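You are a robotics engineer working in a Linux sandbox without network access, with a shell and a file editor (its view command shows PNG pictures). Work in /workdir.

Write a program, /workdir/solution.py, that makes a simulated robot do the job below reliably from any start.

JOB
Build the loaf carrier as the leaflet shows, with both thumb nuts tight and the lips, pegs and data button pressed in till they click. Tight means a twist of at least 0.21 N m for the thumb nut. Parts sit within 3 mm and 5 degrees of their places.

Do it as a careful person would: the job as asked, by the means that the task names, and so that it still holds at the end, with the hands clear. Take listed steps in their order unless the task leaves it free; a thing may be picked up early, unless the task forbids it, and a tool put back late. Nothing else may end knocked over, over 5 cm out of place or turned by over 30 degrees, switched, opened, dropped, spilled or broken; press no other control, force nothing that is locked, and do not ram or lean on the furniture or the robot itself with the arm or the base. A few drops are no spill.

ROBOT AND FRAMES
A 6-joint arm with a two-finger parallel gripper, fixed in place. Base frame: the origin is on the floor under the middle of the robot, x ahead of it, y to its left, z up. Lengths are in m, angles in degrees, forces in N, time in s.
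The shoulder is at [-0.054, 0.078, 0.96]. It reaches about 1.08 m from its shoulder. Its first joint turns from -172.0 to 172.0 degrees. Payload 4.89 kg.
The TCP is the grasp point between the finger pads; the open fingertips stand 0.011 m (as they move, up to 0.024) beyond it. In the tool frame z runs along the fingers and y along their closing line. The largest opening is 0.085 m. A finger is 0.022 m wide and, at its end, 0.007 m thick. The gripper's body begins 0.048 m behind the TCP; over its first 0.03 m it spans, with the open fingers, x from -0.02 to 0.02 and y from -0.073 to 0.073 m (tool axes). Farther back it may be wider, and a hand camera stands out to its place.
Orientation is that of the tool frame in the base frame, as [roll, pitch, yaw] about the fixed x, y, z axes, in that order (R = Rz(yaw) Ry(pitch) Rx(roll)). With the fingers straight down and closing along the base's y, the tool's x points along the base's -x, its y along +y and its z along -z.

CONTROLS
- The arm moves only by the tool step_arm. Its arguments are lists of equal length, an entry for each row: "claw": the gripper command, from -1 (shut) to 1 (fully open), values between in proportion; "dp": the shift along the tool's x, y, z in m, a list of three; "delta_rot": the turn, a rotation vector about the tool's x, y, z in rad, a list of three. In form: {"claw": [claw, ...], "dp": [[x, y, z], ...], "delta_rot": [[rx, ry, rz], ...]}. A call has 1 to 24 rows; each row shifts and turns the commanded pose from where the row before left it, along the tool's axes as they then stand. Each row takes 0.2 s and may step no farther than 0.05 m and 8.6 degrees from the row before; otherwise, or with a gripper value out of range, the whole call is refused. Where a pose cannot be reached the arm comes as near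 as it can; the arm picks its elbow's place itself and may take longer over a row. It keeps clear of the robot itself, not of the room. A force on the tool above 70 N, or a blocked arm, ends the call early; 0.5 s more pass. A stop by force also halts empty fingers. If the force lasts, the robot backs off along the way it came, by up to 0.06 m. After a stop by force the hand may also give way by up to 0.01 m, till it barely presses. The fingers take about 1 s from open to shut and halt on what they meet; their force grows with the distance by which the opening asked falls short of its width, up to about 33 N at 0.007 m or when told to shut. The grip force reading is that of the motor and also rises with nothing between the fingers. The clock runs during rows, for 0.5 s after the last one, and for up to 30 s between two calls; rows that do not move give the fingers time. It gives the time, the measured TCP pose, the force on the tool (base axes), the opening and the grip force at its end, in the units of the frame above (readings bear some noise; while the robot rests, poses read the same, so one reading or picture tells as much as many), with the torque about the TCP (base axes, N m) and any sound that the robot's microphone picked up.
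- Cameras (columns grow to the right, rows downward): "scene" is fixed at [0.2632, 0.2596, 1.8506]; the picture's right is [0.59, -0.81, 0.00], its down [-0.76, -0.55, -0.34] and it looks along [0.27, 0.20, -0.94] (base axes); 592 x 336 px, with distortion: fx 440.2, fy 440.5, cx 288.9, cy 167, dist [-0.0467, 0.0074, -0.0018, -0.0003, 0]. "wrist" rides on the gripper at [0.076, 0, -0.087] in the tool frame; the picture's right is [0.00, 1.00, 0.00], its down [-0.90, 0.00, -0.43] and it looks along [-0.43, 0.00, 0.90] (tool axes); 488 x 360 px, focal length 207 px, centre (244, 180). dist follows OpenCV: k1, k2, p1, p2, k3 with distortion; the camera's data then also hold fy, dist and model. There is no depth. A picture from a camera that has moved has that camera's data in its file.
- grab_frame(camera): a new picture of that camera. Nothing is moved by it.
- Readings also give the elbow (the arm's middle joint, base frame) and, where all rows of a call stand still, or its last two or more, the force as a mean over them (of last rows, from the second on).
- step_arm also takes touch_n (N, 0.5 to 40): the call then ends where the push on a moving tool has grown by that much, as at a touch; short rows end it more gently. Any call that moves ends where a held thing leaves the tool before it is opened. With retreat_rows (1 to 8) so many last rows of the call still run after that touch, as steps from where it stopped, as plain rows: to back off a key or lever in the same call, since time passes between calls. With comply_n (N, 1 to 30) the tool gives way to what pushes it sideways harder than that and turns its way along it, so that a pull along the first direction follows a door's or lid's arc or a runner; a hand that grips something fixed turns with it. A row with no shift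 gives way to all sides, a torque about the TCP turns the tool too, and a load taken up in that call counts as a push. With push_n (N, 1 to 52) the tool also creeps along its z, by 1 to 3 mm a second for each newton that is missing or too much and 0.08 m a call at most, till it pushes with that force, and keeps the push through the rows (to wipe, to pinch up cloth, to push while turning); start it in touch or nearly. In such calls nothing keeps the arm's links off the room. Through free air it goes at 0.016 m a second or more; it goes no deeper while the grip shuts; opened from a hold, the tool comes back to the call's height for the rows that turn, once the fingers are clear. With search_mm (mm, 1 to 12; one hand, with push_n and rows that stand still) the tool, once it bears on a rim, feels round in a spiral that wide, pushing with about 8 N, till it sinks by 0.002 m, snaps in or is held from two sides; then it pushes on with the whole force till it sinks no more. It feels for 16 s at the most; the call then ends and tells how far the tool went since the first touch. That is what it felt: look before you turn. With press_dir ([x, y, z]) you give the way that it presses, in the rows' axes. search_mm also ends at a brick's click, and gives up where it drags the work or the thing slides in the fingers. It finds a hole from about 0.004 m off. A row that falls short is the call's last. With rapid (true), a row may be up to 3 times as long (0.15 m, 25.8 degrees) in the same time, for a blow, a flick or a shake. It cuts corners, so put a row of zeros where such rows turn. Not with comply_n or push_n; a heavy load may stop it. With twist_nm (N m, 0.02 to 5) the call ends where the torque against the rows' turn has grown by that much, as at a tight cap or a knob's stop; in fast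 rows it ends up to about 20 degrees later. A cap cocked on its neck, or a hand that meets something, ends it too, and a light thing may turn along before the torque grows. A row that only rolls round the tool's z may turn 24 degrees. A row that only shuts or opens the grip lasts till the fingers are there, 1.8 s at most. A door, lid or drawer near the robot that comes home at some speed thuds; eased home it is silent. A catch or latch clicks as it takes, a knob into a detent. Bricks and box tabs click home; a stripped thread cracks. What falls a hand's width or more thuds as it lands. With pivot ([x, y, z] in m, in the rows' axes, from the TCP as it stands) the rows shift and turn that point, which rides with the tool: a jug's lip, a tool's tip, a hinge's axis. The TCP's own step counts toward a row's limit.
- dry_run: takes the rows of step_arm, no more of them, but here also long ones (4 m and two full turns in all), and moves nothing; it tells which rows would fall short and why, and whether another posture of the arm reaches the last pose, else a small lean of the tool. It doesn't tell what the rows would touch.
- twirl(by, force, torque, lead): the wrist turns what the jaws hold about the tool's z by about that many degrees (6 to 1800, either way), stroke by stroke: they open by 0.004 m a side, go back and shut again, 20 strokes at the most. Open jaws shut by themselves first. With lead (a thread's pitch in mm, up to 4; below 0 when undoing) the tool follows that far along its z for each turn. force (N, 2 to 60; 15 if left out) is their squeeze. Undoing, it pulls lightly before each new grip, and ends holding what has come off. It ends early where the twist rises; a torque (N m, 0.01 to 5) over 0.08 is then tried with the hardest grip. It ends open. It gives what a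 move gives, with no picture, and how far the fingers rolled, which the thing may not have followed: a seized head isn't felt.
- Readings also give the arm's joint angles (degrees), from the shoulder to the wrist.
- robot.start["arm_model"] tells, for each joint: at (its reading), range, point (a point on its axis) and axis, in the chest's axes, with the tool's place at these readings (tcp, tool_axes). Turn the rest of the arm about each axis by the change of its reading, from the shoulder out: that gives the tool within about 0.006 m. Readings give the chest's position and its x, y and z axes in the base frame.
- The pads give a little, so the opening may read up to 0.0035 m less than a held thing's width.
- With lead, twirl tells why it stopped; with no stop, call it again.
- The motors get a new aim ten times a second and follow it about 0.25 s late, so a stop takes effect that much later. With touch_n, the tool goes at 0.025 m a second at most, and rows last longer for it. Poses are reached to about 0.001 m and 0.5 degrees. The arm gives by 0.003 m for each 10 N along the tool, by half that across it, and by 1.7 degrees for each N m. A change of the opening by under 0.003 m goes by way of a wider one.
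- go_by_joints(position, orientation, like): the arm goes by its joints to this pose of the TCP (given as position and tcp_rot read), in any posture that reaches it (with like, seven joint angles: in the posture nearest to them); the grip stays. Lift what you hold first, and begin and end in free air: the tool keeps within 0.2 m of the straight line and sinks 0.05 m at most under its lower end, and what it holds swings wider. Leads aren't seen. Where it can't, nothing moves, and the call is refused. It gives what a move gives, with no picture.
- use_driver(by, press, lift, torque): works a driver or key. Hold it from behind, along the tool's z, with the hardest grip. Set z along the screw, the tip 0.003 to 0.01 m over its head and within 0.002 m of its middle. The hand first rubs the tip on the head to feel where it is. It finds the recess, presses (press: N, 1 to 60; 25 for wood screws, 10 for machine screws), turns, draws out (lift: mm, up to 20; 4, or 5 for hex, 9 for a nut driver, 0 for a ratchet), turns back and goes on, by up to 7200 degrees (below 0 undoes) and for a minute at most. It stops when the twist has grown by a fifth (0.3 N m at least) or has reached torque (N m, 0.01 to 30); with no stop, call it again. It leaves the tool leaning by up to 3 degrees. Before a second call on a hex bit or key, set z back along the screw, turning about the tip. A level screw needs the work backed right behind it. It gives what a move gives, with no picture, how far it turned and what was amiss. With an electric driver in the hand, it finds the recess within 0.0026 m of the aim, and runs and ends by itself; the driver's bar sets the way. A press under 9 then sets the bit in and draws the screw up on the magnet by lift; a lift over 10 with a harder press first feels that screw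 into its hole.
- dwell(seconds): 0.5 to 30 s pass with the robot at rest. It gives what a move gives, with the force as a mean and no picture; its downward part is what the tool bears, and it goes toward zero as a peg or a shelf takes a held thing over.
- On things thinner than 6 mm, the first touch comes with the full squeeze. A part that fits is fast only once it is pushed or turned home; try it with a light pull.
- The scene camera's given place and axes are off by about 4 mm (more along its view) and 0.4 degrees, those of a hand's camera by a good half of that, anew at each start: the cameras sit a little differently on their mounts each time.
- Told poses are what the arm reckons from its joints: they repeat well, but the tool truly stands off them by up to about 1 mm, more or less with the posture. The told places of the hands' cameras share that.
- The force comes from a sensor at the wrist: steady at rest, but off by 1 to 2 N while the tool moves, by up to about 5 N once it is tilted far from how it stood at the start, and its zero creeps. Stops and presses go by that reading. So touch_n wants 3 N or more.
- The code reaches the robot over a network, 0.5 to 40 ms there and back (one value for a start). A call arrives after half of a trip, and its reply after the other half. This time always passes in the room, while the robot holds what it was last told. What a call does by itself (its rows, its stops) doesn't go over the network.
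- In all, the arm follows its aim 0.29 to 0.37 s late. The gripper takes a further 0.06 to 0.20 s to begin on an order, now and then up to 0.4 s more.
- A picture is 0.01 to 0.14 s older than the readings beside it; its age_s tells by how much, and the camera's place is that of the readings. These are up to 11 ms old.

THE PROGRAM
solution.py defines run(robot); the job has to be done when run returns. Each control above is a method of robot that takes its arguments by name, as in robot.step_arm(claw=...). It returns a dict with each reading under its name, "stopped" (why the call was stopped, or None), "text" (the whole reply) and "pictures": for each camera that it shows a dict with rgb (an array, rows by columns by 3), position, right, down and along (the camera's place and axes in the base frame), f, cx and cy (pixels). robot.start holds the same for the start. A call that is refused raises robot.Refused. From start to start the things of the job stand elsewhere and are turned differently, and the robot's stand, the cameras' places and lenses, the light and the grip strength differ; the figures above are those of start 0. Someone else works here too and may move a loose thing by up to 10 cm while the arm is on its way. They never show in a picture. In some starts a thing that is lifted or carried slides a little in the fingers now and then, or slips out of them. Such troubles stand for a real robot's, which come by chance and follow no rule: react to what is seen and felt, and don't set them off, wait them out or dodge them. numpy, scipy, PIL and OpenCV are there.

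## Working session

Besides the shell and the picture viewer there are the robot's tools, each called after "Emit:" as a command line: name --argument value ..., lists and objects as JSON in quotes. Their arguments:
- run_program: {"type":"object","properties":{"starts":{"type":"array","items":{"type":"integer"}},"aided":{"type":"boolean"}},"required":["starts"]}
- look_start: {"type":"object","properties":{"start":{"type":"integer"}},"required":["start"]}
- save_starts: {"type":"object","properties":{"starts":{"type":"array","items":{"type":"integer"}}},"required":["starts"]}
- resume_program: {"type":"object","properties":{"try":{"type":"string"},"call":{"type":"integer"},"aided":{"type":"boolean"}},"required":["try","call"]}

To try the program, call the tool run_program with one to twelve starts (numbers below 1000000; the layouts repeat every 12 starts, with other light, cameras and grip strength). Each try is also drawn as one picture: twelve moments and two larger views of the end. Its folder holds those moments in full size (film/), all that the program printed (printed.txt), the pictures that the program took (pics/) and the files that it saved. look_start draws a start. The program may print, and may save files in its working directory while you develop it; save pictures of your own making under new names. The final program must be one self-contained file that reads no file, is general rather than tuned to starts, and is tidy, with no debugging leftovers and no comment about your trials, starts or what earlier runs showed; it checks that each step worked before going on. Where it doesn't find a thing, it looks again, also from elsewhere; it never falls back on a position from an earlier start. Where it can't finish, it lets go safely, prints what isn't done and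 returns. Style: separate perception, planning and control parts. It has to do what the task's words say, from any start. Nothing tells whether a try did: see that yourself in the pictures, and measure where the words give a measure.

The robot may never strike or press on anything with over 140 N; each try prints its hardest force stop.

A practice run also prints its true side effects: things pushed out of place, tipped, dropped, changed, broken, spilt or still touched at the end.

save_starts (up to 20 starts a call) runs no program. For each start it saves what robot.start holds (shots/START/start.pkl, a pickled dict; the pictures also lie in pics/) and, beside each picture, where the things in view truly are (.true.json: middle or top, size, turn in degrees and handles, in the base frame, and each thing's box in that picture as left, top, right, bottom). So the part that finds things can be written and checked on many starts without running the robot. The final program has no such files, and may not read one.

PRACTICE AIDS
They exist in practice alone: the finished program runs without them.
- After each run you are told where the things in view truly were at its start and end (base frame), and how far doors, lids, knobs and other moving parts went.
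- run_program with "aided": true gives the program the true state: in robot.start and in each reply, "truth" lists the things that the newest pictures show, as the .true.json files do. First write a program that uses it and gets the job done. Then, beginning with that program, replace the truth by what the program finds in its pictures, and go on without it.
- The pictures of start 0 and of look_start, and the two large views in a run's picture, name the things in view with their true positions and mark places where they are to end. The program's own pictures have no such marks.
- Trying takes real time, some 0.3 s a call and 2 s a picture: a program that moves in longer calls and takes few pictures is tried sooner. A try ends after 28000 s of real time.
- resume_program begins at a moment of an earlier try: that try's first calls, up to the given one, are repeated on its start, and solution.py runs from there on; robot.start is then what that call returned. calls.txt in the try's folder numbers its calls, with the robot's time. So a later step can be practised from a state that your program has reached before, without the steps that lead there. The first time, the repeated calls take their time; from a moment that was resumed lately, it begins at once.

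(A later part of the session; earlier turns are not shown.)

```bash
cd /workdir && cat src/00_head.py src/10_geometry.py src/20_parts.py
```

```text
"""Builds the loaf carrier."""

import copy
import itertools
from collections import namedtuple
from functools import cached_property, lru_cache

import cv2
import numpy as np
from scipy import ndimage
from scipy.spatial import cKDTree
from scipy.spatial.transform import Rotation

# ======================================================================
# Geometry: frames and solids
# ======================================================================

X, Y, Z = np.eye(3)


def unit(v):
    v = np.asarray(v, float)
    return v / np.maximum(np.linalg.norm(v, axis=-1, keepdims=True), 1e-12)


def turn(axis, degrees):
    return Rotation.from_rotvec(unit(axis) * np.radians(degrees)).as_matrix()


def pose(p=(0, 0, 0), R=None):
    T = np.eye(4)
    T[:3, 3] = p
    if R is not None:
        T[:3, :3] = R
    return T


def inverse(T):
    return pose(-T[:3, :3].T @ T[:3, 3], T[:3, :3].T)


def apply(T, points):
    return np.asarray(points, float) @ T[:3, :3].T + T[:3, 3]


def shifted(T, by):
    return pose(T[:3, 3] + by, T[:3, :3])


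def turned(T, axis, degrees, about=None):
    """T turned about an axis through a point (its own origin by default)."""
    about = T[:3, 3] if about is None else np.asarray(about, float)
    R = turn(axis, degrees)
    return pose(about + R @ (T[:3, 3] - about), R @ T[:3, :3])


def angle_between(a, b):
    return float(np.degrees(np.arccos(np.clip(unit(a) @ unit(b), -1, 1))))


def rotation_between(a, b):
    """The smallest rotation that takes direction a to direction b."""
    axis = np.cross(unit(a), unit(b))
    if np.linalg.norm(axis) < 1e-9:
        axis = np.cross(a, X if abs(unit(a)[0]) < 0.9 else Z)
    return turn(axis, angle_between(a, b))


def gap(A, B):
    """Distance (m) and angle (degrees) between two poses."""
    angle = Rotation.from_matrix(A[:3, :3].T @ B[:3, :3]).magnitude()
    return float(np.linalg.norm(A[:3, 3] - B[:3, 3])), float(np.degrees(angle))


def blend(A, B, s):
    spin = Rotation.from_matrix(A[:3, :3].T @ B[:3, :3]).as_rotvec()
    return pose(A[:3, 3] + s * (B[:3, 3] - A[:3, 3]),
                A[:3, :3] @ Rotation.from_rotvec(s * spin).as_matrix())


def heading(v):
    return float(np.degrees(np.arctan2(v[1], v[0])))


def tilt(T):
    return angle_between(T[:3, 2], Z)


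def pointing(axis):
    """The orientation with z along an axis and y level."""
    return turn(Z, heading(axis)) @ turn(Y, angle_between(axis, Z))


def wrap(degrees, period=360.0):
    return (degrees + period / 2) % period - period / 2


class Solids:
    """A set of boxes and upright cylinders, each in a frame of its own."""

    def __init__(self, frames=(), halves=(), rounds=()):
        self.frames = np.array(frames, float).reshape(-1, 4, 4)
        self.halves = np.array(halves, float).reshape(-1, 3)
        self.rounds = np.array(rounds, bool).reshape(-1)

    def __len__(self):
        return len(self.rounds)

    @staticmethod
    def join(sets):
        sets = list(sets) or [Solids()]
        return Solids(np.concatenate([s.frames for s in sets]),
                      np.concatenate([s.halves for s in sets]),
                      np.concatenate([s.rounds for s in sets]))

    def moved(self, T):
        return Solids(T @ self.frames, self.halves, self.rounds)

    def grown(self, by):
        return Solids(self.frames, np.maximum(self.halves + by, 1e-5), self.rounds)

    def subset(self, keep):
        return Solids(self.frames[keep], self.halves[keep], self.rounds[keep])

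    def near(self, point, radius):
        return self.subset(self.distances([point])[:, 0] < radius)

    def tops(self):
        return self.frames[:, 2, 3] + (np.abs(self.frames[:, 2, :3]) * self.halves).sum(axis=1)

    def _local(self, points):
        offsets = np.asarray(points, float)[None] - self.frames[:, None, :3, 3]
        return offsets @ self.frames[:, :3, :3]

    def distances(self, points):
        """Signed distance from each solid (rows) to each point (columns)."""
        q = np.abs(self._local(points))
        d = q - self.halves[:, None]
        r = self.rounds
        d[r, :, 0] = np.hypot(q[r, :, 0], q[r, :, 1]) - self.halves[r, None, 0]
        d[r, :, 1] = -1.0
        outside = np.maximum(d, 0)
        return np.sqrt(np.einsum('spk,spk->sp', outside, outside)) + np.minimum(d.max(axis=2), 0)

    def distance(self, points):
        if not len(self):
            return np.full(len(points), 1.0)
        return self.distances(points).min(axis=0)

    def hide(self, eye, points):
        """Tells for each point whether a solid lies between it and the eye."""
        if not len(self) or not len(points):
            return np.zeros(len(points), bool)
        o = self._local([eye])
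        d = self._local(points) - o
        d[np.abs(d) < 1e-12] = 1e-12
        h = self.halves[:, None]
        a, b = (-h - o) / d, (h - o) / d
        enter, leave = np.minimum(a, b), np.maximum(a, b)
        r = self.rounds
        qa = (d[r, :, :2] ** 2).sum(axis=2)
        qb = (d[r, :, :2] * o[r, :, :2]).sum(axis=2)
        qc = (o[r, :, :2] ** 2).sum(axis=2) - h[r, :, 0] ** 2
        disc = qb ** 2 - qa * qc
        root = np.sqrt(np.maximum(disc, 0))
        enter[r, :, 0] = np.where(disc > 0, (-qb - root) / qa, 2.0)
        leave[r, :, 0] = (-qb + root) / qa
        enter, leave = enter.max(axis=2), leave.min(axis=2)
        return ((enter < leave) & (enter < 1) & (leave > 0)).any(axis=0)

    def skin(self, spacing):
        """Points spread over the surfaces."""
        out = []
        for T, h, is_round in zip(self.frames, self.halves, self.rounds):
            ticks = [np.linspace(-e, e, int(np.ceil(2 * e / spacing)) + 1) for e in h]
            grid = np.stack(np.meshgrid(*ticks, indexing='ij'), -1).reshape(-1, 3)
            grid = grid[(np.abs(np.abs(grid) - h) < 1e-9).any(axis=1)]
            if is_round:
                reach = np.abs(grid[:, :2]).max(axis=1, keepdims=True)
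                grid[:, :2] = unit(grid[:, :2]) * reach
            out.append(apply(T, grid))
        return np.concatenate(out)


class Shape:
    """A rigid part: solids for contact and occlusion, edges for fitting it to pictures."""

    SPACING = 0.003

    def __init__(self):
        self.solids = Solids()
        self.points = np.zeros((0, 3))
        self.tangents = np.zeros((0, 3))
        self.inward = np.zeros((0, 3))      # on a hole's rim: the way into the hole
        self.tubes = []

    def _edges(self, points, tangents, inward=0.0):
        self.points = np.vstack([self.points, points])
        self.tangents = np.vstack([self.tangents, np.broadcast_to(tangents, points.shape)])
        self.inward = np.vstack([self.inward, np.broadcast_to(inward, points.shape)])
        return self

    def solid(self, T, half, is_round=False):
        self.solids = Solids.join([self.solids, Solids([T], [half], [is_round])])
        return self

    def block(self, low, high):
        low, high = np.array(low, float), np.array(high, float)
        return self.solid(pose((low + high) / 2), np.abs(high - low) / 2)

    def line(self, a, b, spacing=None):
        a, b = np.array(a, float), np.array(b, float)
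        n = max(2, int(round(np.linalg.norm(b - a) / (spacing or self.SPACING))))
        s = (np.arange(n) + 1.0) / (n + 1)
        return self._edges(a + s[:, None] * (b - a), unit(b - a))

    def loop(self, corners, spacing=None):
        for a, b in zip(corners, np.roll(corners, -1, axis=0)):
            self.line(a, b, spacing)
        return self

    def prism(self, corners, depth, spacing=None):
        corners = np.array(corners, float)
        self.loop(corners, spacing).loop(corners + depth, spacing)
        for c in corners:
            self.line(c, c + depth, spacing)
        return self

    def box(self, low, high, spacing=None):
        (a, b, c), (d, e, f) = low, high
        self.prism([(a, b, c), (d, b, c), (d, e, c), (a, e, c)], (0, 0, f - c), spacing)
        return self.block(low, high)

    def circle(self, x, y, z, r, hole=False):
        n = int(np.clip(2 * np.pi * r / 0.002, 14, 40))
        a = (np.arange(n) + 0.5) * 2 * np.pi / n
        out = np.stack([np.cos(a), np.sin(a), 0 * a], 1)
        return self._edges((x, y, z) + r * out, np.cross(Z, out), -out if hole else 0.0)

    def hole(self, x, y, z, r):
        return self.circle(x, y, z, r, hole=True)

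    def cylinder(self, x, y, z0, z1, r, rims=(True, True)):
        for z, shown in zip((z0, z1), rims):
            if shown:
                self.circle(x, y, z, r)
        self.tubes.append((x, y, z0, z1, r))
        return self.solid(pose((x, y, (z0 + z1) / 2)), (r, r, (z1 - z0) / 2), True)

    def add(self, other, T):
        """Takes in another shape that stands upright at T."""
        self.solids = Solids.join([self.solids, other.solids.moved(T)])
        self.tubes += [(*apply(T, (x, y, z0)), z1 + T[2, 3], r) for x, y, z0, z1, r in other.tubes]
        R = T[:3, :3].T
        return self._edges(apply(T, other.points), other.tangents @ R, other.inward @ R)

    @cached_property
    def skin(self):
        return self.solids.skin(0.005)

    @cached_property
    def middle(self):
        return np.mean(self.extent(np.eye(3)), axis=0)

    def extent(self, R):
        """The lowest and highest coordinates of the shape, turned by R."""
        points = self.skin @ R.T
        return points.min(axis=0), points.max(axis=0)

    def outline(self, eye):
        """Edge points, tangents and hole directions as seen from an eye in the part's frame."""
        points, tangents, inward = [self.points], [self.tangents], [self.inward]
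        for x, y, z0, z1, r in self.tubes:
            away = eye[:2] - (x, y)
            far = np.linalg.norm(away)
            if far < 1.5 * r:
                continue
            n = max(2, int(round((z1 - z0) / self.SPACING)))
            heights = z0 + (z1 - z0) * (np.arange(n) + 1.0) / (n + 1)
            for side in (-1, 1):
                a = np.arctan2(away[1], away[0]) + side * np.arccos(r / far)
                points.append(np.stack([np.full(n, x + r * np.cos(a)),
                                        np.full(n, y + r * np.sin(a)), heights], 1))
                tangents.append(np.tile(Z, (n, 1)))
                inward.append(np.zeros((n, 3)))
        return np.vstack(points), np.vstack(tangents), np.vstack(inward)


# ======================================================================
# Parts: their shapes and their places on the carrier floor
# ======================================================================
# The floor's frame lies in the middle of its top face, x toward the fence, z up.

BENCH_Z = 0.74
PLATE = 0.016                       # thickness of the floor and of the racks
REST_HEIGHT = 0.012
FENCE_X, LIP_X, SLOT_X, DOWEL_X = 0.046, -0.057, -0.004, -0.044
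END_Y, SLOT_Y, LIP_Y, PIN_Y = 0.196, 0.064, 0.128, 0.034
ROD_YS = (0.16, 0.096, 0.032, -0.032, -0.096, -0.16)
RAIL_Z, RAIL_TOP, TIE_TOP = 0.116, 0.124, 0.141
PIN_HEIGHT, DOWEL_HEIGHT, TIP_LENGTH, STUB = 0.011, 0.016, 0.011, 0.007
NUT_BOSS, NUT_HEIGHT, ROD_RADIUS = 0.007, 0.019, 0.006
PITCH = 1.25                        # mm


def floor_shape():
    s = Shape().box((-0.066, -0.204, -PLATE), (0.066, 0.204, 0), 0.006)
    for y in ROD_YS:
        s.hole(FENCE_X, y, 0, 0.0042)
    for side in (-1, 1):
        s.loop([(SLOT_X + a * 0.0254, side * SLOT_Y + b * 0.0054, 0)
                for a, b in ((-1, -1), (1, -1), (1, 1), (-1, 1))])
        s.cylinder(FENCE_X, side * END_Y, 0, TIE_TOP, 0.004, rims=(False, True))
        s.cylinder(DOWEL_X, side * END_Y, 0, DOWEL_HEIGHT, 0.003, rims=(False, True))
        for y in (-LIP_Y, 0, LIP_Y):
            s.cylinder(LIP_X, y + side * PIN_Y, 0, PIN_HEIGHT, 0.0025, rims=(False, False))
    return s


def lip_shape():
    s = Shape().box((-0.007, -0.048, 0), (0.007, 0.048, 0.016))
    for y, z in itertools.product((-PIN_Y, PIN_Y), (0, 0.016)):
        s.hole(0, y, z, 0.0027)
    return s


def divider_shape():
    half = [(0.025, -0.011), (0.025, 0), (0.04, 0), (0.04, 0.062), (0.028, 0.074)]
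    corners = half + [(-x, z) for x, z in reversed(half)]
    s = Shape().prism([(x, -0.005, z) for x, z in corners], (0, 0.01, 0))
    s.block((-0.04, -0.005, 0), (0.04, 0.005, 0.062))
    s.block((-0.028, -0.005, -0.0), (0.028, 0.005, 0.074))
    s.block((-0.025, -0.005, -0.011), (0.025, 0.005, 0.001))
    for side in (-1, 1):
        s.solid(pose((side * 0.028, 0, 0.062), turn(Y, 45)), (0.00848, 0.005, 0.00848))
    return s


def end_plate_shape():
    corners = [(-0.066, 0), (0.066, 0), (0.066, 0.116), (-0.022, 0.116), (-0.022, 0.076),
               (-0.066, 0.076)]
    s = Shape().prism([(x, -0.008, z) for x, z in corners], (0, 0.016, 0))
    s.block((-0.066, -0.008, 0), (0.066, 0.008, 0.076))
    s.block((-0.022, -0.008, 0), (0.066, 0.008, 0.116))
    for z in (0, 0.116):
        s.hole(FENCE_X, 0, z, 0.0044)
    for z in (0, 0.076):
        s.hole(DOWEL_X, 0, z, 0.0034)
    return s


def rod_shape():
    s = Shape().cylinder(0, 0, 0, RAIL_Z, ROD_RADIUS)
    s.cylinder(0, 0, RAIL_Z, RAIL_Z + 0.007, 0.004, rims=(True, False))
    s.cylinder(0, 0, -0.007, 0, 0.004, rims=(False, True))
    for z in (-TIP_LENGTH, RAIL_Z + TIP_LENGTH):
        s.circle(0, 0, z, 0.002)
    return s.solid(pose((0, 0, RAIL_Z / 2)), (0.002, 0.002, RAIL_Z / 2 + TIP_LENGTH), True)


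def rail_shape():
    s = Shape().box((-0.02, -0.204, 0), (0.02, 0.204, 0.008), 0.006)
    holes = [(y, 0.00465) for y in ROD_YS + (-END_Y, END_Y)]
    for y, r in holes + [(-SLOT_Y, 0.00415), (SLOT_Y, 0.00415), (0, 0.00565)]:
        s.hole(0, y, 0.008, r)
    return s


def nut_shape():
    s = Shape().cylinder(0, 0, NUT_BOSS, NUT_HEIGHT, 0.0158)
    s.cylinder(0, 0, 0, NUT_BOSS + 0.001, 0.008, rims=(True, False))
    return s.hole(0, 0, NUT_HEIGHT, 0.0039).hole(0, 0, 0, 0.0039)


def peg_shape():
    s = Shape().cylinder(0, 0, -STUB, 0.001, 0.003, rims=(False, False))
    s.cylinder(0, 0, 0, 0.004, 0.01).cylinder(0, 0, 0.003, 0.015, 0.0064, rims=(False, False))
    s.cylinder(0, 0, 0.014, 0.025, 0.01).circle(0, 0, 0.028, 0.007)
    return s.solid(pose((0, 0, 0.0265)), (0.007, 0.007, 0.0015), True)


def button_shape():
    s = Shape().cylinder(0, 0, -STUB, 0.001, 0.0045, rims=(False, False))
    s.cylinder(0, 0, 0, 0.0143, 0.012).circle(0, 0, 0.016, 0.0105)
    return s.solid(pose((0, 0, 0.015)), (0.0105, 0.0105, 0.001), True)


def plate_rack_shape():
    return Shape().box((-0.152, -0.075, -PLATE), (0.152, 0.075, 0), 0.006)


def rod_rack_shape():
    s = Shape().box((-0.13, -0.082, -PLATE), (0.13, 0.082, 0), 0.006)
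    return s.hole(-0.03, -0.058, 0, 0.0042).hole(-0.03, 0, 0, 0.0057).hole(-0.03, 0.058, 0, 0.0042)


def rest_shape():
    s = Shape().block((-0.006, -0.125, -0.012), (0.006, 0.125, -0.004))
    for y in (-0.128, 0.128):
        s.box((-0.031, y - 0.005, -0.012), (0.031, y + 0.005, 0))
    return s


def leaflet_shape():
    """The leaflet leans back on a stand; the frame lies in the middle of its lower edge."""
    lean = turn(Y, 30)
    s = Shape().loop([lean @ (0, y, z) for y, z in
                      ((-0.21, 0), (0.21, 0), (0.21, 0.297), (-0.21, 0.297))], 0.01)
    s.solid(pose(lean @ (0.003, 0, 0.1485), lean), (0.003, 0.214, 0.1485))
    return s.block((0.008, -0.216, 0), (0.19, 0.216, 0.005))


SHAPES = {'floor': floor_shape(), 'lip': lip_shape(), 'divider': divider_shape(),
          'end plate': end_plate_shape(), 'rod': rod_shape(), 'rail': rail_shape(),
          'nut': nut_shape(), 'peg': peg_shape(), 'button': button_shape(),
          'plate rack': plate_rack_shape(), 'rod rack': rod_rack_shape(),
          'rest': rest_shape(), 'leaflet': leaflet_shape()}

BENCH = Shape().block((-1, -2, BENCH_Z - 0.5), (2, 2, BENCH_Z)).solids

STOCK = {'plate rack': [(kind, (x, y, z)) for kind, x, z in
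                        (('divider', -0.096, 0), ('end plate', 0.074, -0.012)) for y in (-0.04, 0.04)],
         'rod rack': [('rod', (x, y, 0)) for x in (0.045, 0.105) for y in (-0.058, 0, 0.058)]}
SLOTS = {'plate rack': STOCK['plate rack'] + [('end plate', (-0.078, 0, 0))],
         'rod rack': STOCK['rod rack'] + [('peg', (-0.03, -0.058, 0)), ('peg', (-0.03, 0.058, 0)),
                                          ('button', (-0.03, 0, 0))]}



def mouths(slots):
    """Thin solids over the slots that some parts stand in."""
    halves = [(0.028 if kind == 'divider' else 0.069, 0.011, 0.001) for kind, _ in slots]
    return Solids([pose((x, y, 0)) for _, (x, y, _) in slots], halves, [False] * len(slots))


SLOT_MOUTHS = {'floor': mouths([('divider', (SLOT_X, y, 0)) for y in (SLOT_Y, -SLOT_Y)]),
               'plate rack': mouths(STOCK['plate rack'])}

PLACES = {'lip': [(LIP_X, y, 0) for y in (LIP_Y, 0, -LIP_Y)],
          'divider': [(SLOT_X, y, 0) for y in (SLOT_Y, -SLOT_Y)],
          'end plate': [(0, y, 0) for y in (END_Y, -END_Y)],
          'rod': [(FENCE_X, y, 0) for y in ROD_YS],
          'rail': [(FENCE_X, 0, RAIL_Z)],
          'nut': [(FENCE_X, y, RAIL_TOP) for y in (END_Y, -END_Y)],
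          'button': [(FENCE_X, 0, RAIL_TOP)],
          'peg': [(FENCE_X, y, RAIL_TOP) for y in (SLOT_Y, -SLOT_Y)]}

# The height above its place at which a part first meets what it goes into or over.
ENTRY = {'lip': PIN_HEIGHT, 'divider': 0.011, 'end plate': TIE_TOP, 'rod': TIP_LENGTH,
         'rail': TIE_TOP - RAIL_Z, 'nut': TIE_TOP - RAIL_TOP, 'peg': STUB, 'button': STUB}

STUBBY = ('nut', 'peg', 'button')
ROUND = ('rod',) + STUBBY
SNAPS = ('lip', 'peg', 'button')

# The ways in which a part can rest, as the upward direction in its own frame. They are
# ranked by the number of quarter turns in the hand that it takes to set the part upright.
RESTS = {'lip': [(Z, 0), (Y, 1), (-Y, 1), (X, 2)],
         'divider': [(Z, 0), (Y, 1)],
         'end plate': [(Z, 0), (-X, 1), (Y, 2), (-Y, 2)],
         'rod': [(X, 1)],
         'rail': [(Z, 0)],
         'nut': [(Z, 0), (X, 1), (-X, 1), (-Z, 2)],
         'peg': [(Z, 0), (X, 1), (-X, 1), (-Z, 2)],
         'button': [(Z, 0), (X, 1), (-X, 1), (-Z, 2)]}


def resting(kind, up, point, yaw=0.0, level=BENCH_Z):
    """The pose of a part that rests on a level, with its middle over a point."""
    shape, R = SHAPES[kind], turn(Z, yaw) @ rotation_between(up, Z)
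    middle = R @ shape.middle
    return pose((point[0] - middle[0], point[1] - middle[1], level - shape.extent(R)[0][2]), R)


# ---- the hand, in the tool frame --------------------------------------

FULL_OPENING = 0.085
CAMERA_AT = np.array([0.076, 0, -0.087])


def fingertip_z(opening):
    """How far the fingertips stand beyond the TCP; the linkage swings them on an arc."""
    return 0.011 + np.sqrt(0.0575 ** 2 - (opening / 2 - 0.0057) ** 2) - 0.044


def _bar(shape, a, b, half_x, half_thickness):
    """A flat link between two (y, z) points."""
    a, b = np.array((0, *a)), np.array((0, *b))
    along = unit(b - a)
    shape.solid(pose((a + b) / 2, np.stack([X, np.cross(along, X), along], 1)),
                (half_x, half_thickness, np.linalg.norm(b - a) / 2))


@lru_cache(maxsize=64)
def finger_solids(opening):
    s, tip, y = Shape(), fingertip_z(opening), opening / 2
    shut = 1 - opening / FULL_OPENING
    crank = (0.063 - 0.005 * shut ** 2, -0.088 + 0.024 * shut)
    for k in (-1, 1):
        s.block((-0.011, k * y, tip - 0.0375), (0.011, k * (y + 0.0075), tip))
        s.block((-0.008, k * (y + 0.004), tip - 0.045), (0.008, k * (y + 0.0135), tip - 0.007))
        s.block((-0.014, k * (y + 0.002), tip - 0.055), (0.014, k * (y + 0.031), tip - 0.04))
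        _bar(s, (k * 0.013, -0.077), (k * (y + 0.008), tip - 0.044), 0.02, 0.007)
        _bar(s, (k * crank[0], crank[1] - 0.004), (k * (y + 0.025), tip - 0.045), 0.014, 0.007)
        _bar(s, (k * 0.03, -0.083), (k * crank[0], crank[1]), 0.014, 0.008)
    return s.solids


def pads_shape():
    """The edges of the fully open pads that the hand's camera sees."""
    s = Shape()
    for k in (-1, 1):
        face, inner, outer = k * 0.0427, k * 0.044, k * 0.04923
        s.line((0.011, inner, -0.0265), (0.011, inner, 0.007), 0.005)
        s.line((0.011, outer, -0.0265), (0.011, outer, -0.003), 0.005)
        s.line((0.011, inner, -0.0265), (0.011, outer, -0.0265), 0.002)
        s.line((-0.011, face, -0.0265), (-0.011, face, 0.007), 0.005)
        s.line((-0.008, face, 0.011), (0.008, face, 0.011), 0.004)
    return s


def palm_solids():
    s = Shape().solid(pose((0, 0, -0.125)), (0.038, 0.038, 0.03), True)
    s.block((-0.031, -0.042, -0.1), (0.031, 0.042, -0.07))
    s.block((-0.02, -0.028, -0.075), (0.02, 0.028, -0.047))
    s.block((-0.057, -0.022, -0.13), (-0.025, 0.022, -0.084))
    return s.solids


def camera_solids():
    R = turn(Y, -25.5)
    s = Shape().solid(pose((0.0825, 0, -0.1), R), (0.015, 0.022, 0.015))
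    return s.solid(pose((0.058, 0, -0.114), R), (0.025, 0.012, 0.005)).solids


PADS, PALM, CAMERA_BODY = pads_shape(), palm_solids(), camera_solids()
```

```bash
cd /workdir && cat src/30_fit.py
```

```text
# ======================================================================
# Perception, part 1: pictures and the fitting of shapes to them
# ======================================================================

class Thing:
    """A thing in the room. While it is held, `grip` is its pose in the tool frame."""

    def __init__(self, kind, T, shape=None):
        self.kind, self.T, self.shape = kind, T, shape or SHAPES[kind]
        self.grip = None
        self.place = None           # its pose on the floor, once it is mounted
        self.fast = False           # clicked in or screwed tight, if it needs to be
        self.match = 0.0            # how well the pictures agreed with it the last time
        self.doubt = 0.4            # a poorer match than this calls for a closer look
        self.focus = None           # solids near which its edges count most
        self.failed = set()         # the holds that have not worked on it where it lies
        self.strokes = 0            # how often a fingertip has been drawn over it

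    @property
    def p(self):
        return self.T[:3, 3]

    @property
    def middle(self):
        return apply(self.T, self.shape.middle)

    def pose_in(self, view):
        return self.T if self.grip is None else view.tool @ self.grip

    def solids(self, view=None):
        return self.shape.solids.moved(self.T if view is None else self.pose_in(view))


class Mount:
    """How the hand's camera truly sits, relative to its told pose."""

    def __init__(self):
        self.error = np.eye(4)


class View:
    """One picture of the hand's camera with the tool's pose and opening."""

    def __init__(self, picture, tool, opening, mount):
        axes = np.stack([picture[k] for k in ('right', 'down', 'along')], 1)
        self.told = pose(picture['position'], Rotation.from_matrix(axes).as_matrix())
        self.tool, self.opening, self.mount = tool, round(float(opening), 4), mount
        self.f, self.centre = picture['f'], np.array([picture['cx'], picture['cy']]) - PIXEL_ORIGIN
        self.rgb = np.ascontiguousarray(picture['rgb'][:, :, :3])
        self.size = np.array(self.rgb.shape[1::-1])
        self._slopes = self._hand = self.colours = None

    @property
    def camera(self):
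        return self.told @ self.mount.error

    @property
    def eye(self):
        return self.camera[:3, 3]

    def project(self, points):
        """Pixel coordinates and depth."""
        q = apply(inverse(self.camera), points)
        depth = np.maximum(q[..., 2], 1e-3)
        return self.centre + self.f * q[..., :2] / depth[..., None], q[..., 2]

    def rays(self, pixels):
        xy = (np.asarray(pixels, float) - self.centre) / self.f
        return np.concatenate([xy, np.ones_like(xy[..., :1])], -1) @ self.camera[:3, :3].T

    def on_level(self, pixels, z):
        d = self.rays(pixels)
        return self.eye + d * ((z - self.eye[2]) / np.minimum(d[..., 2], -1e-3))[..., None]

    def inside(self, pixels, depth, border=4):
        return (depth > 0.02) & ((pixels > border) & (pixels < self.size - 1 - border)).all(axis=-1)

    def hand(self, with_palm=True):
        """The hand's solids in the base frame."""
        return Solids.join([finger_solids(self.opening)] + [PALM] * with_palm).moved(self.tool)

    def hand_mask(self):
        """The pixels that the hand covers, with a rim."""
        if self._hand is None:
            self._hand = self.cover(self.hand().grown(0.002))
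        return self._hand

    def cover(self, solids):
        """The pixels that some solids cover."""
        mask = np.zeros(self.rgb.shape[:2], np.uint8)
        a = np.arange(12) * np.pi / 6
        ring = np.stack([np.cos(a), np.sin(a)], 1)
        drum = np.array([(x, y, z) for x, y in ring for z in (-1, 1)])
        cube = np.array(list(itertools.product((-1, 1), repeat=3)))
        to_camera = inverse(self.camera)
        for T, half, is_round in zip(solids.frames, solids.halves, solids.rounds):
            q = apply(to_camera @ T, half * (drum if is_round else cube))
            front, behind = q[q[:, 2] > 0.01], q[q[:, 2] <= 0.01, None]
            if len(front):
                cut = front + (behind - front) * (front[:, 2:] - 0.01) / (front - behind)[..., 2:]
                q = np.vstack([front, cut.reshape(-1, 3)])
                pixels = self.centre + self.f * q[:, :2] / q[:, 2:]
                cv2.fillConvexPoly(mask, cv2.convexHull(np.round(pixels * 4).astype(np.int32)), 1,
                                   shift=2)
        return mask > 0

    def slopes(self, pixels, normals):
        """The colour's slope across and along edges with the given normals."""
        if self._slopes is None:
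            image = self.rgb.astype(np.float32)
            self._slopes = [ndimage.gaussian_filter(image, (0.8, 0.8, 0), order=order)
                            for order in ((0, 1, 0), (1, 0, 0))]
        gx, gy = (sample(g, pixels, cv2.INTER_CUBIC) for g in self._slopes)
        nx, ny = normals[..., :1], normals[..., 1:]
        return gx * nx + gy * ny, gy * nx - gx * ny


PIXEL_ORIGIN = 0.5


def sample(image, pixels, method=cv2.INTER_LINEAR):
    shape = pixels.shape[:-1]
    flat = pixels.reshape(-1, 2).astype(np.float32)
    count = len(flat)
    flat = np.concatenate([flat, np.zeros((-count % 256 or (0 if count else 256), 2), np.float32)])
    out = cv2.remap(image, flat.reshape(-1, 256, 2), None, method)
    return out.reshape((-1,) + image.shape[2:])[:count].reshape(shape + image.shape[2:])


class Edges:
    """The edge points of one thing that one view should show."""

    def __init__(self, thing, view, others):
        self.thing, self.view = thing, view
        T, eye = thing.pose_in(view), view.eye
        local, tangents, inward = thing.shape.outline(apply(inverse(T), eye))
        points = apply(T, local)
        pixels, depth = view.project(points)
        keep = np.flatnonzero(view.inside(pixels, depth))
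        if len(keep) and thing.shape is not PADS:
            nearer = points[keep] + 0.0012 * unit(eye - points[keep])
            blockers = [thing.solids(view).grown(-0.0002)]
            blockers += [o.solids(view).grown(0.0003) for o in others if o is not thing]
            blockers.append(view.hand(with_palm=thing.grip is None).grown(0.0012))
            keep = keep[~Solids.join(blockers).hide(eye, nearer)]
        points, pixels = points[keep], pixels[keep]
        along = view.project(points + 1e-4 * tangents[keep] @ T[:3, :3].T)[0] - pixels
        self.normals = unit(along)[:, ::-1] * (1, -1)
        into = view.project(points + 1e-4 * inward[keep] @ T[:3, :3].T)[0] - pixels
        self.dark_side = np.sign((into * self.normals).sum(axis=1)) * inward[keep].any(axis=1)
        self.local, self.pixels = local[keep], pixels
        self.weight = self._distinctness(pixels)
        if thing.focus is not None:
            self.weight *= 3 / (1 + (np.maximum(thing.focus.distance(points), 0) / 0.035) ** 2)
        if thing.grip is not None and thing.shape is not PADS:
            self.weight *= 0.4 + 1.6 * self.normals[:, 1] ** 2      # a slide moves the cross edges

    def _distinctness(self, pixels):
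        """Edges with a parallel one close beside them blur together and count little."""
        weight = np.ones(len(pixels))
        if len(pixels) > 1:
            i, j = cKDTree(pixels).query_pairs(5.0, output_type='ndarray').T
            across = np.abs(((pixels[i] - pixels[j]) * self.normals[i]).sum(axis=1))
            parallel = np.abs((self.normals[i] * self.normals[j]).sum(axis=1)) > 0.97
            close = parallel & (across > 0.5) & (across < 2.8)
            close &= (self.dark_side[i] == 0) | (self.dark_side[j] == 0)
            weight[i[close]] = weight[j[close]] = 0.15
        return weight

    def __len__(self):
        return len(self.local)

    def strength(self, pixels):
        """Edge strength at pixels (..., point, 2), zero where the edge runs another way."""
        across, along = self.view.slopes(pixels, self.normals)
        size = np.sqrt((across ** 2).mean(axis=-1))
        wrong = self.dark_side * across.mean(axis=-1) > 0
        return np.where(wrong | (np.sqrt((along ** 2).mean(axis=-1)) > 0.9 * size), 0, size)

    def scores(self, poses):
        """For each pose of the thing, how many of the points lie on edges of the picture."""
        points = self.local @ poses[:, :3, :3].transpose(0, 2, 1) + poses[:, None, :3, 3]
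        s = self.strength(self.view.project(points)[0])
        return (np.maximum(s - 0.8, 0) / (s + 2.5)) @ self.weight

    def match(self, radius):
        """Looks along each normal for the picture's edge."""
        pixels = self.view.project(apply(self.thing.pose_in(self.view), self.local))[0]
        steps = np.arange(-radius - 0.5, radius + 0.51, 0.5)
        s = self.strength(pixels + steps[:, None, None] * self.normals)
        peak = (s[1:-1] >= s[:-2]) & (s[1:-1] > s[2:]) & (s[1:-1] > 1.5)
        merit = peak * np.sqrt(s[1:-1]) * np.exp(-(steps[1:-1, None] / radius) ** 2)
        k, n = merit.argmax(axis=0) + 1, np.arange(len(self))
        a, b, c = s[k - 1, n], s[k, n], s[k + 1, n]
        offset = steps[k] + 0.25 * np.clip((a - c) / np.minimum(a - 2 * b + c, -1e-6), -1, 1)
        self.target = pixels + offset[:, None] * self.normals
        self.found = merit.max(axis=0) > 0
        self.trust = self.found * self.weight * np.minimum(b / 8, 1) ** 2
        self.offset = offset

    def equations(self):
        """Residuals (pixels) and their slopes by the thing's pose and by the camera's."""
        view, T = self.view, self.thing.pose_in(self.view)
        points = apply(T, self.local)
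        q = apply(inverse(view.camera), points)
        xy = q[:, :2] / q[:, 2:]
        residual = ((view.centre + view.f * xy - self.target) * self.normals).sum(axis=1)
        d = np.column_stack([self.normals, -(self.normals * xy).sum(axis=1)]) * view.f / q[:, 2:]
        d_local = d @ view.camera[:3, :3].T @ T[:3, :3]
        return (residual, np.hstack([d_local, np.cross(self.local, d_local)]),
                -np.hstack([d, np.cross(q, d)]))


def nudged(T, step):
    return T @ pose(step[:3], Rotation.from_rotvec(step[3:]).as_matrix())


def difference(T0, T):
    D = inverse(T0) @ T
    return np.r_[D[:3, 3], Rotation.from_matrix(D[:3, :3]).as_rotvec()]


def freedom(shift, angle, axes=None, pivot=(0, 0, 0)):
    """Prior information on a pose: how far (m, degrees) it may move along and about
    some axes through a pivot, both given in the thing's own frame."""
    sigma = np.r_[np.broadcast_to(shift, 3), np.radians(np.broadcast_to(angle, 3))]
    A = np.eye(3) if axes is None else np.asarray(axes).T
    to_axes = np.block([[A, -A @ np.cross(np.eye(3), pivot)], [np.zeros((3, 3)), A]])
    scaled = to_axes / np.maximum(sigma, 1e-6)[:, None]
    return scaled.T @ scaled


def on_bench(thing, shift=0.02, spin=20.0, rise=0.0, tilt=0.0):
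    """Prior for a thing that can slide and spin on a level surface."""
    return freedom((shift, shift, rise), (tilt, tilt, spin), axes=thing.T[:3, :3].T,
                   pivot=apply(inverse(thing.T), thing.middle))


EDGE_NOISE = 0.8        # pixels; generous, as neighbouring points err alike


def fit(priors, views, others=(), radii=(5, 3, 2, 1.5), mount=None):
    """Moves the things in `priors` till their edges lie on those in the views.
    With `mount` the camera's seat is fitted too."""
    things = list(priors)
    slot = {t: slice(6 * i, 6 * i + 6) for i, t in enumerate(things)}
    n = 6 * len(things) + 6
    seat = slice(n - 6, n)
    state = lambda t: t.T if t.grip is None else t.grip
    first = {t: state(t) for t in things}
    everything = list(dict.fromkeys([*others, *things]))
    for round_, radius in enumerate(radii):
        if round_ % 2 == 0:
            edges = [Edges(t, v, everything) for v in views for t in things]
            edges = [e for e in edges if len(e)]
        for e in edges:
            e.match(radius)
        for _ in range(3):
            H, g = np.zeros((n, n)), np.zeros(n)
            for t in things:
                H[slot[t], slot[t]] = priors[t]
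                g[slot[t]] = priors[t] @ difference(first[t], state(t))
            H[seat, seat] = freedom(0.003, 0.4) if mount else np.eye(6)
            if mount:
                g[seat] = H[seat, seat] @ difference(np.eye(4), mount.error)
            for e in edges:
                residual, by_thing, by_camera = e.equations()
                w = e.trust / (1 + (residual / (0.3 * radius)) ** 2) / EDGE_NOISE ** 2
                J = np.hstack([by_thing, by_camera * bool(mount)])
                index = np.r_[slot[e.thing], seat]
                H[np.ix_(index, index)] += J.T @ (w[:, None] * J)
                g[index] += J.T @ (w * residual)
            step = -np.linalg.solve(H, g)
            for t in things:
                if t.grip is None:
                    t.T = nudged(t.T, step[slot[t]])
                else:
                    t.grip = nudged(t.grip, step[slot[t]])
            if mount:
                mount.error = nudged(mount.error, step[seat])


def grid(*spans):
    """All combinations of offsets, from (reach, step) for each of the six coordinates."""
    ticks = [np.arange(-round(reach / step), round(reach / step) + 1) * step if reach else [0.0]
             for reach, step in spans]
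    return np.array(list(itertools.product(*ticks)))


def motions(offsets, pivot):
    """Rigid motions about a pivot, from rows of shifts (m) and rotation vectors (degrees)."""
    M = np.tile(np.eye(4), (len(offsets), 1, 1))
    M[:, :3, :3] = Rotation.from_rotvec(np.radians(offsets[:, 3:])).as_matrix()
    M[:, :3, 3] = pivot + offsets[:, :3] - M[:, :3, :3] @ pivot
    return M


def scores(thing, views, others, moves):
    """How many of a thing's edge points lie on edges after each of some moves (given in the
    tool frame if it is held), and how many points there are."""
    total, count = np.zeros(len(moves)), 0.0
    for view in views:
        edges = Edges(thing, view, others)
        if len(edges):
            poses = moves @ thing.T if thing.grip is None else view.tool @ moves @ thing.grip
            total += np.concatenate([edges.scores(part) for part in
                                     np.array_split(poses, len(poses) * len(edges) // 200000 + 1)])
            count += edges.weight.sum()
    return total, max(count, 1.0)


def sweep(thing, views, others, moves, penalty=0.0):
    """Makes the best of some moves. Returns the share of the points that then lie on edges."""
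    total, count = scores(thing, views, others, moves)
    best = np.argmax(total - penalty)
    if thing.grip is None:
        thing.T = moves[best] @ thing.T
    else:
        thing.grip = moves[best] @ thing.grip
    return total[best] / count
```

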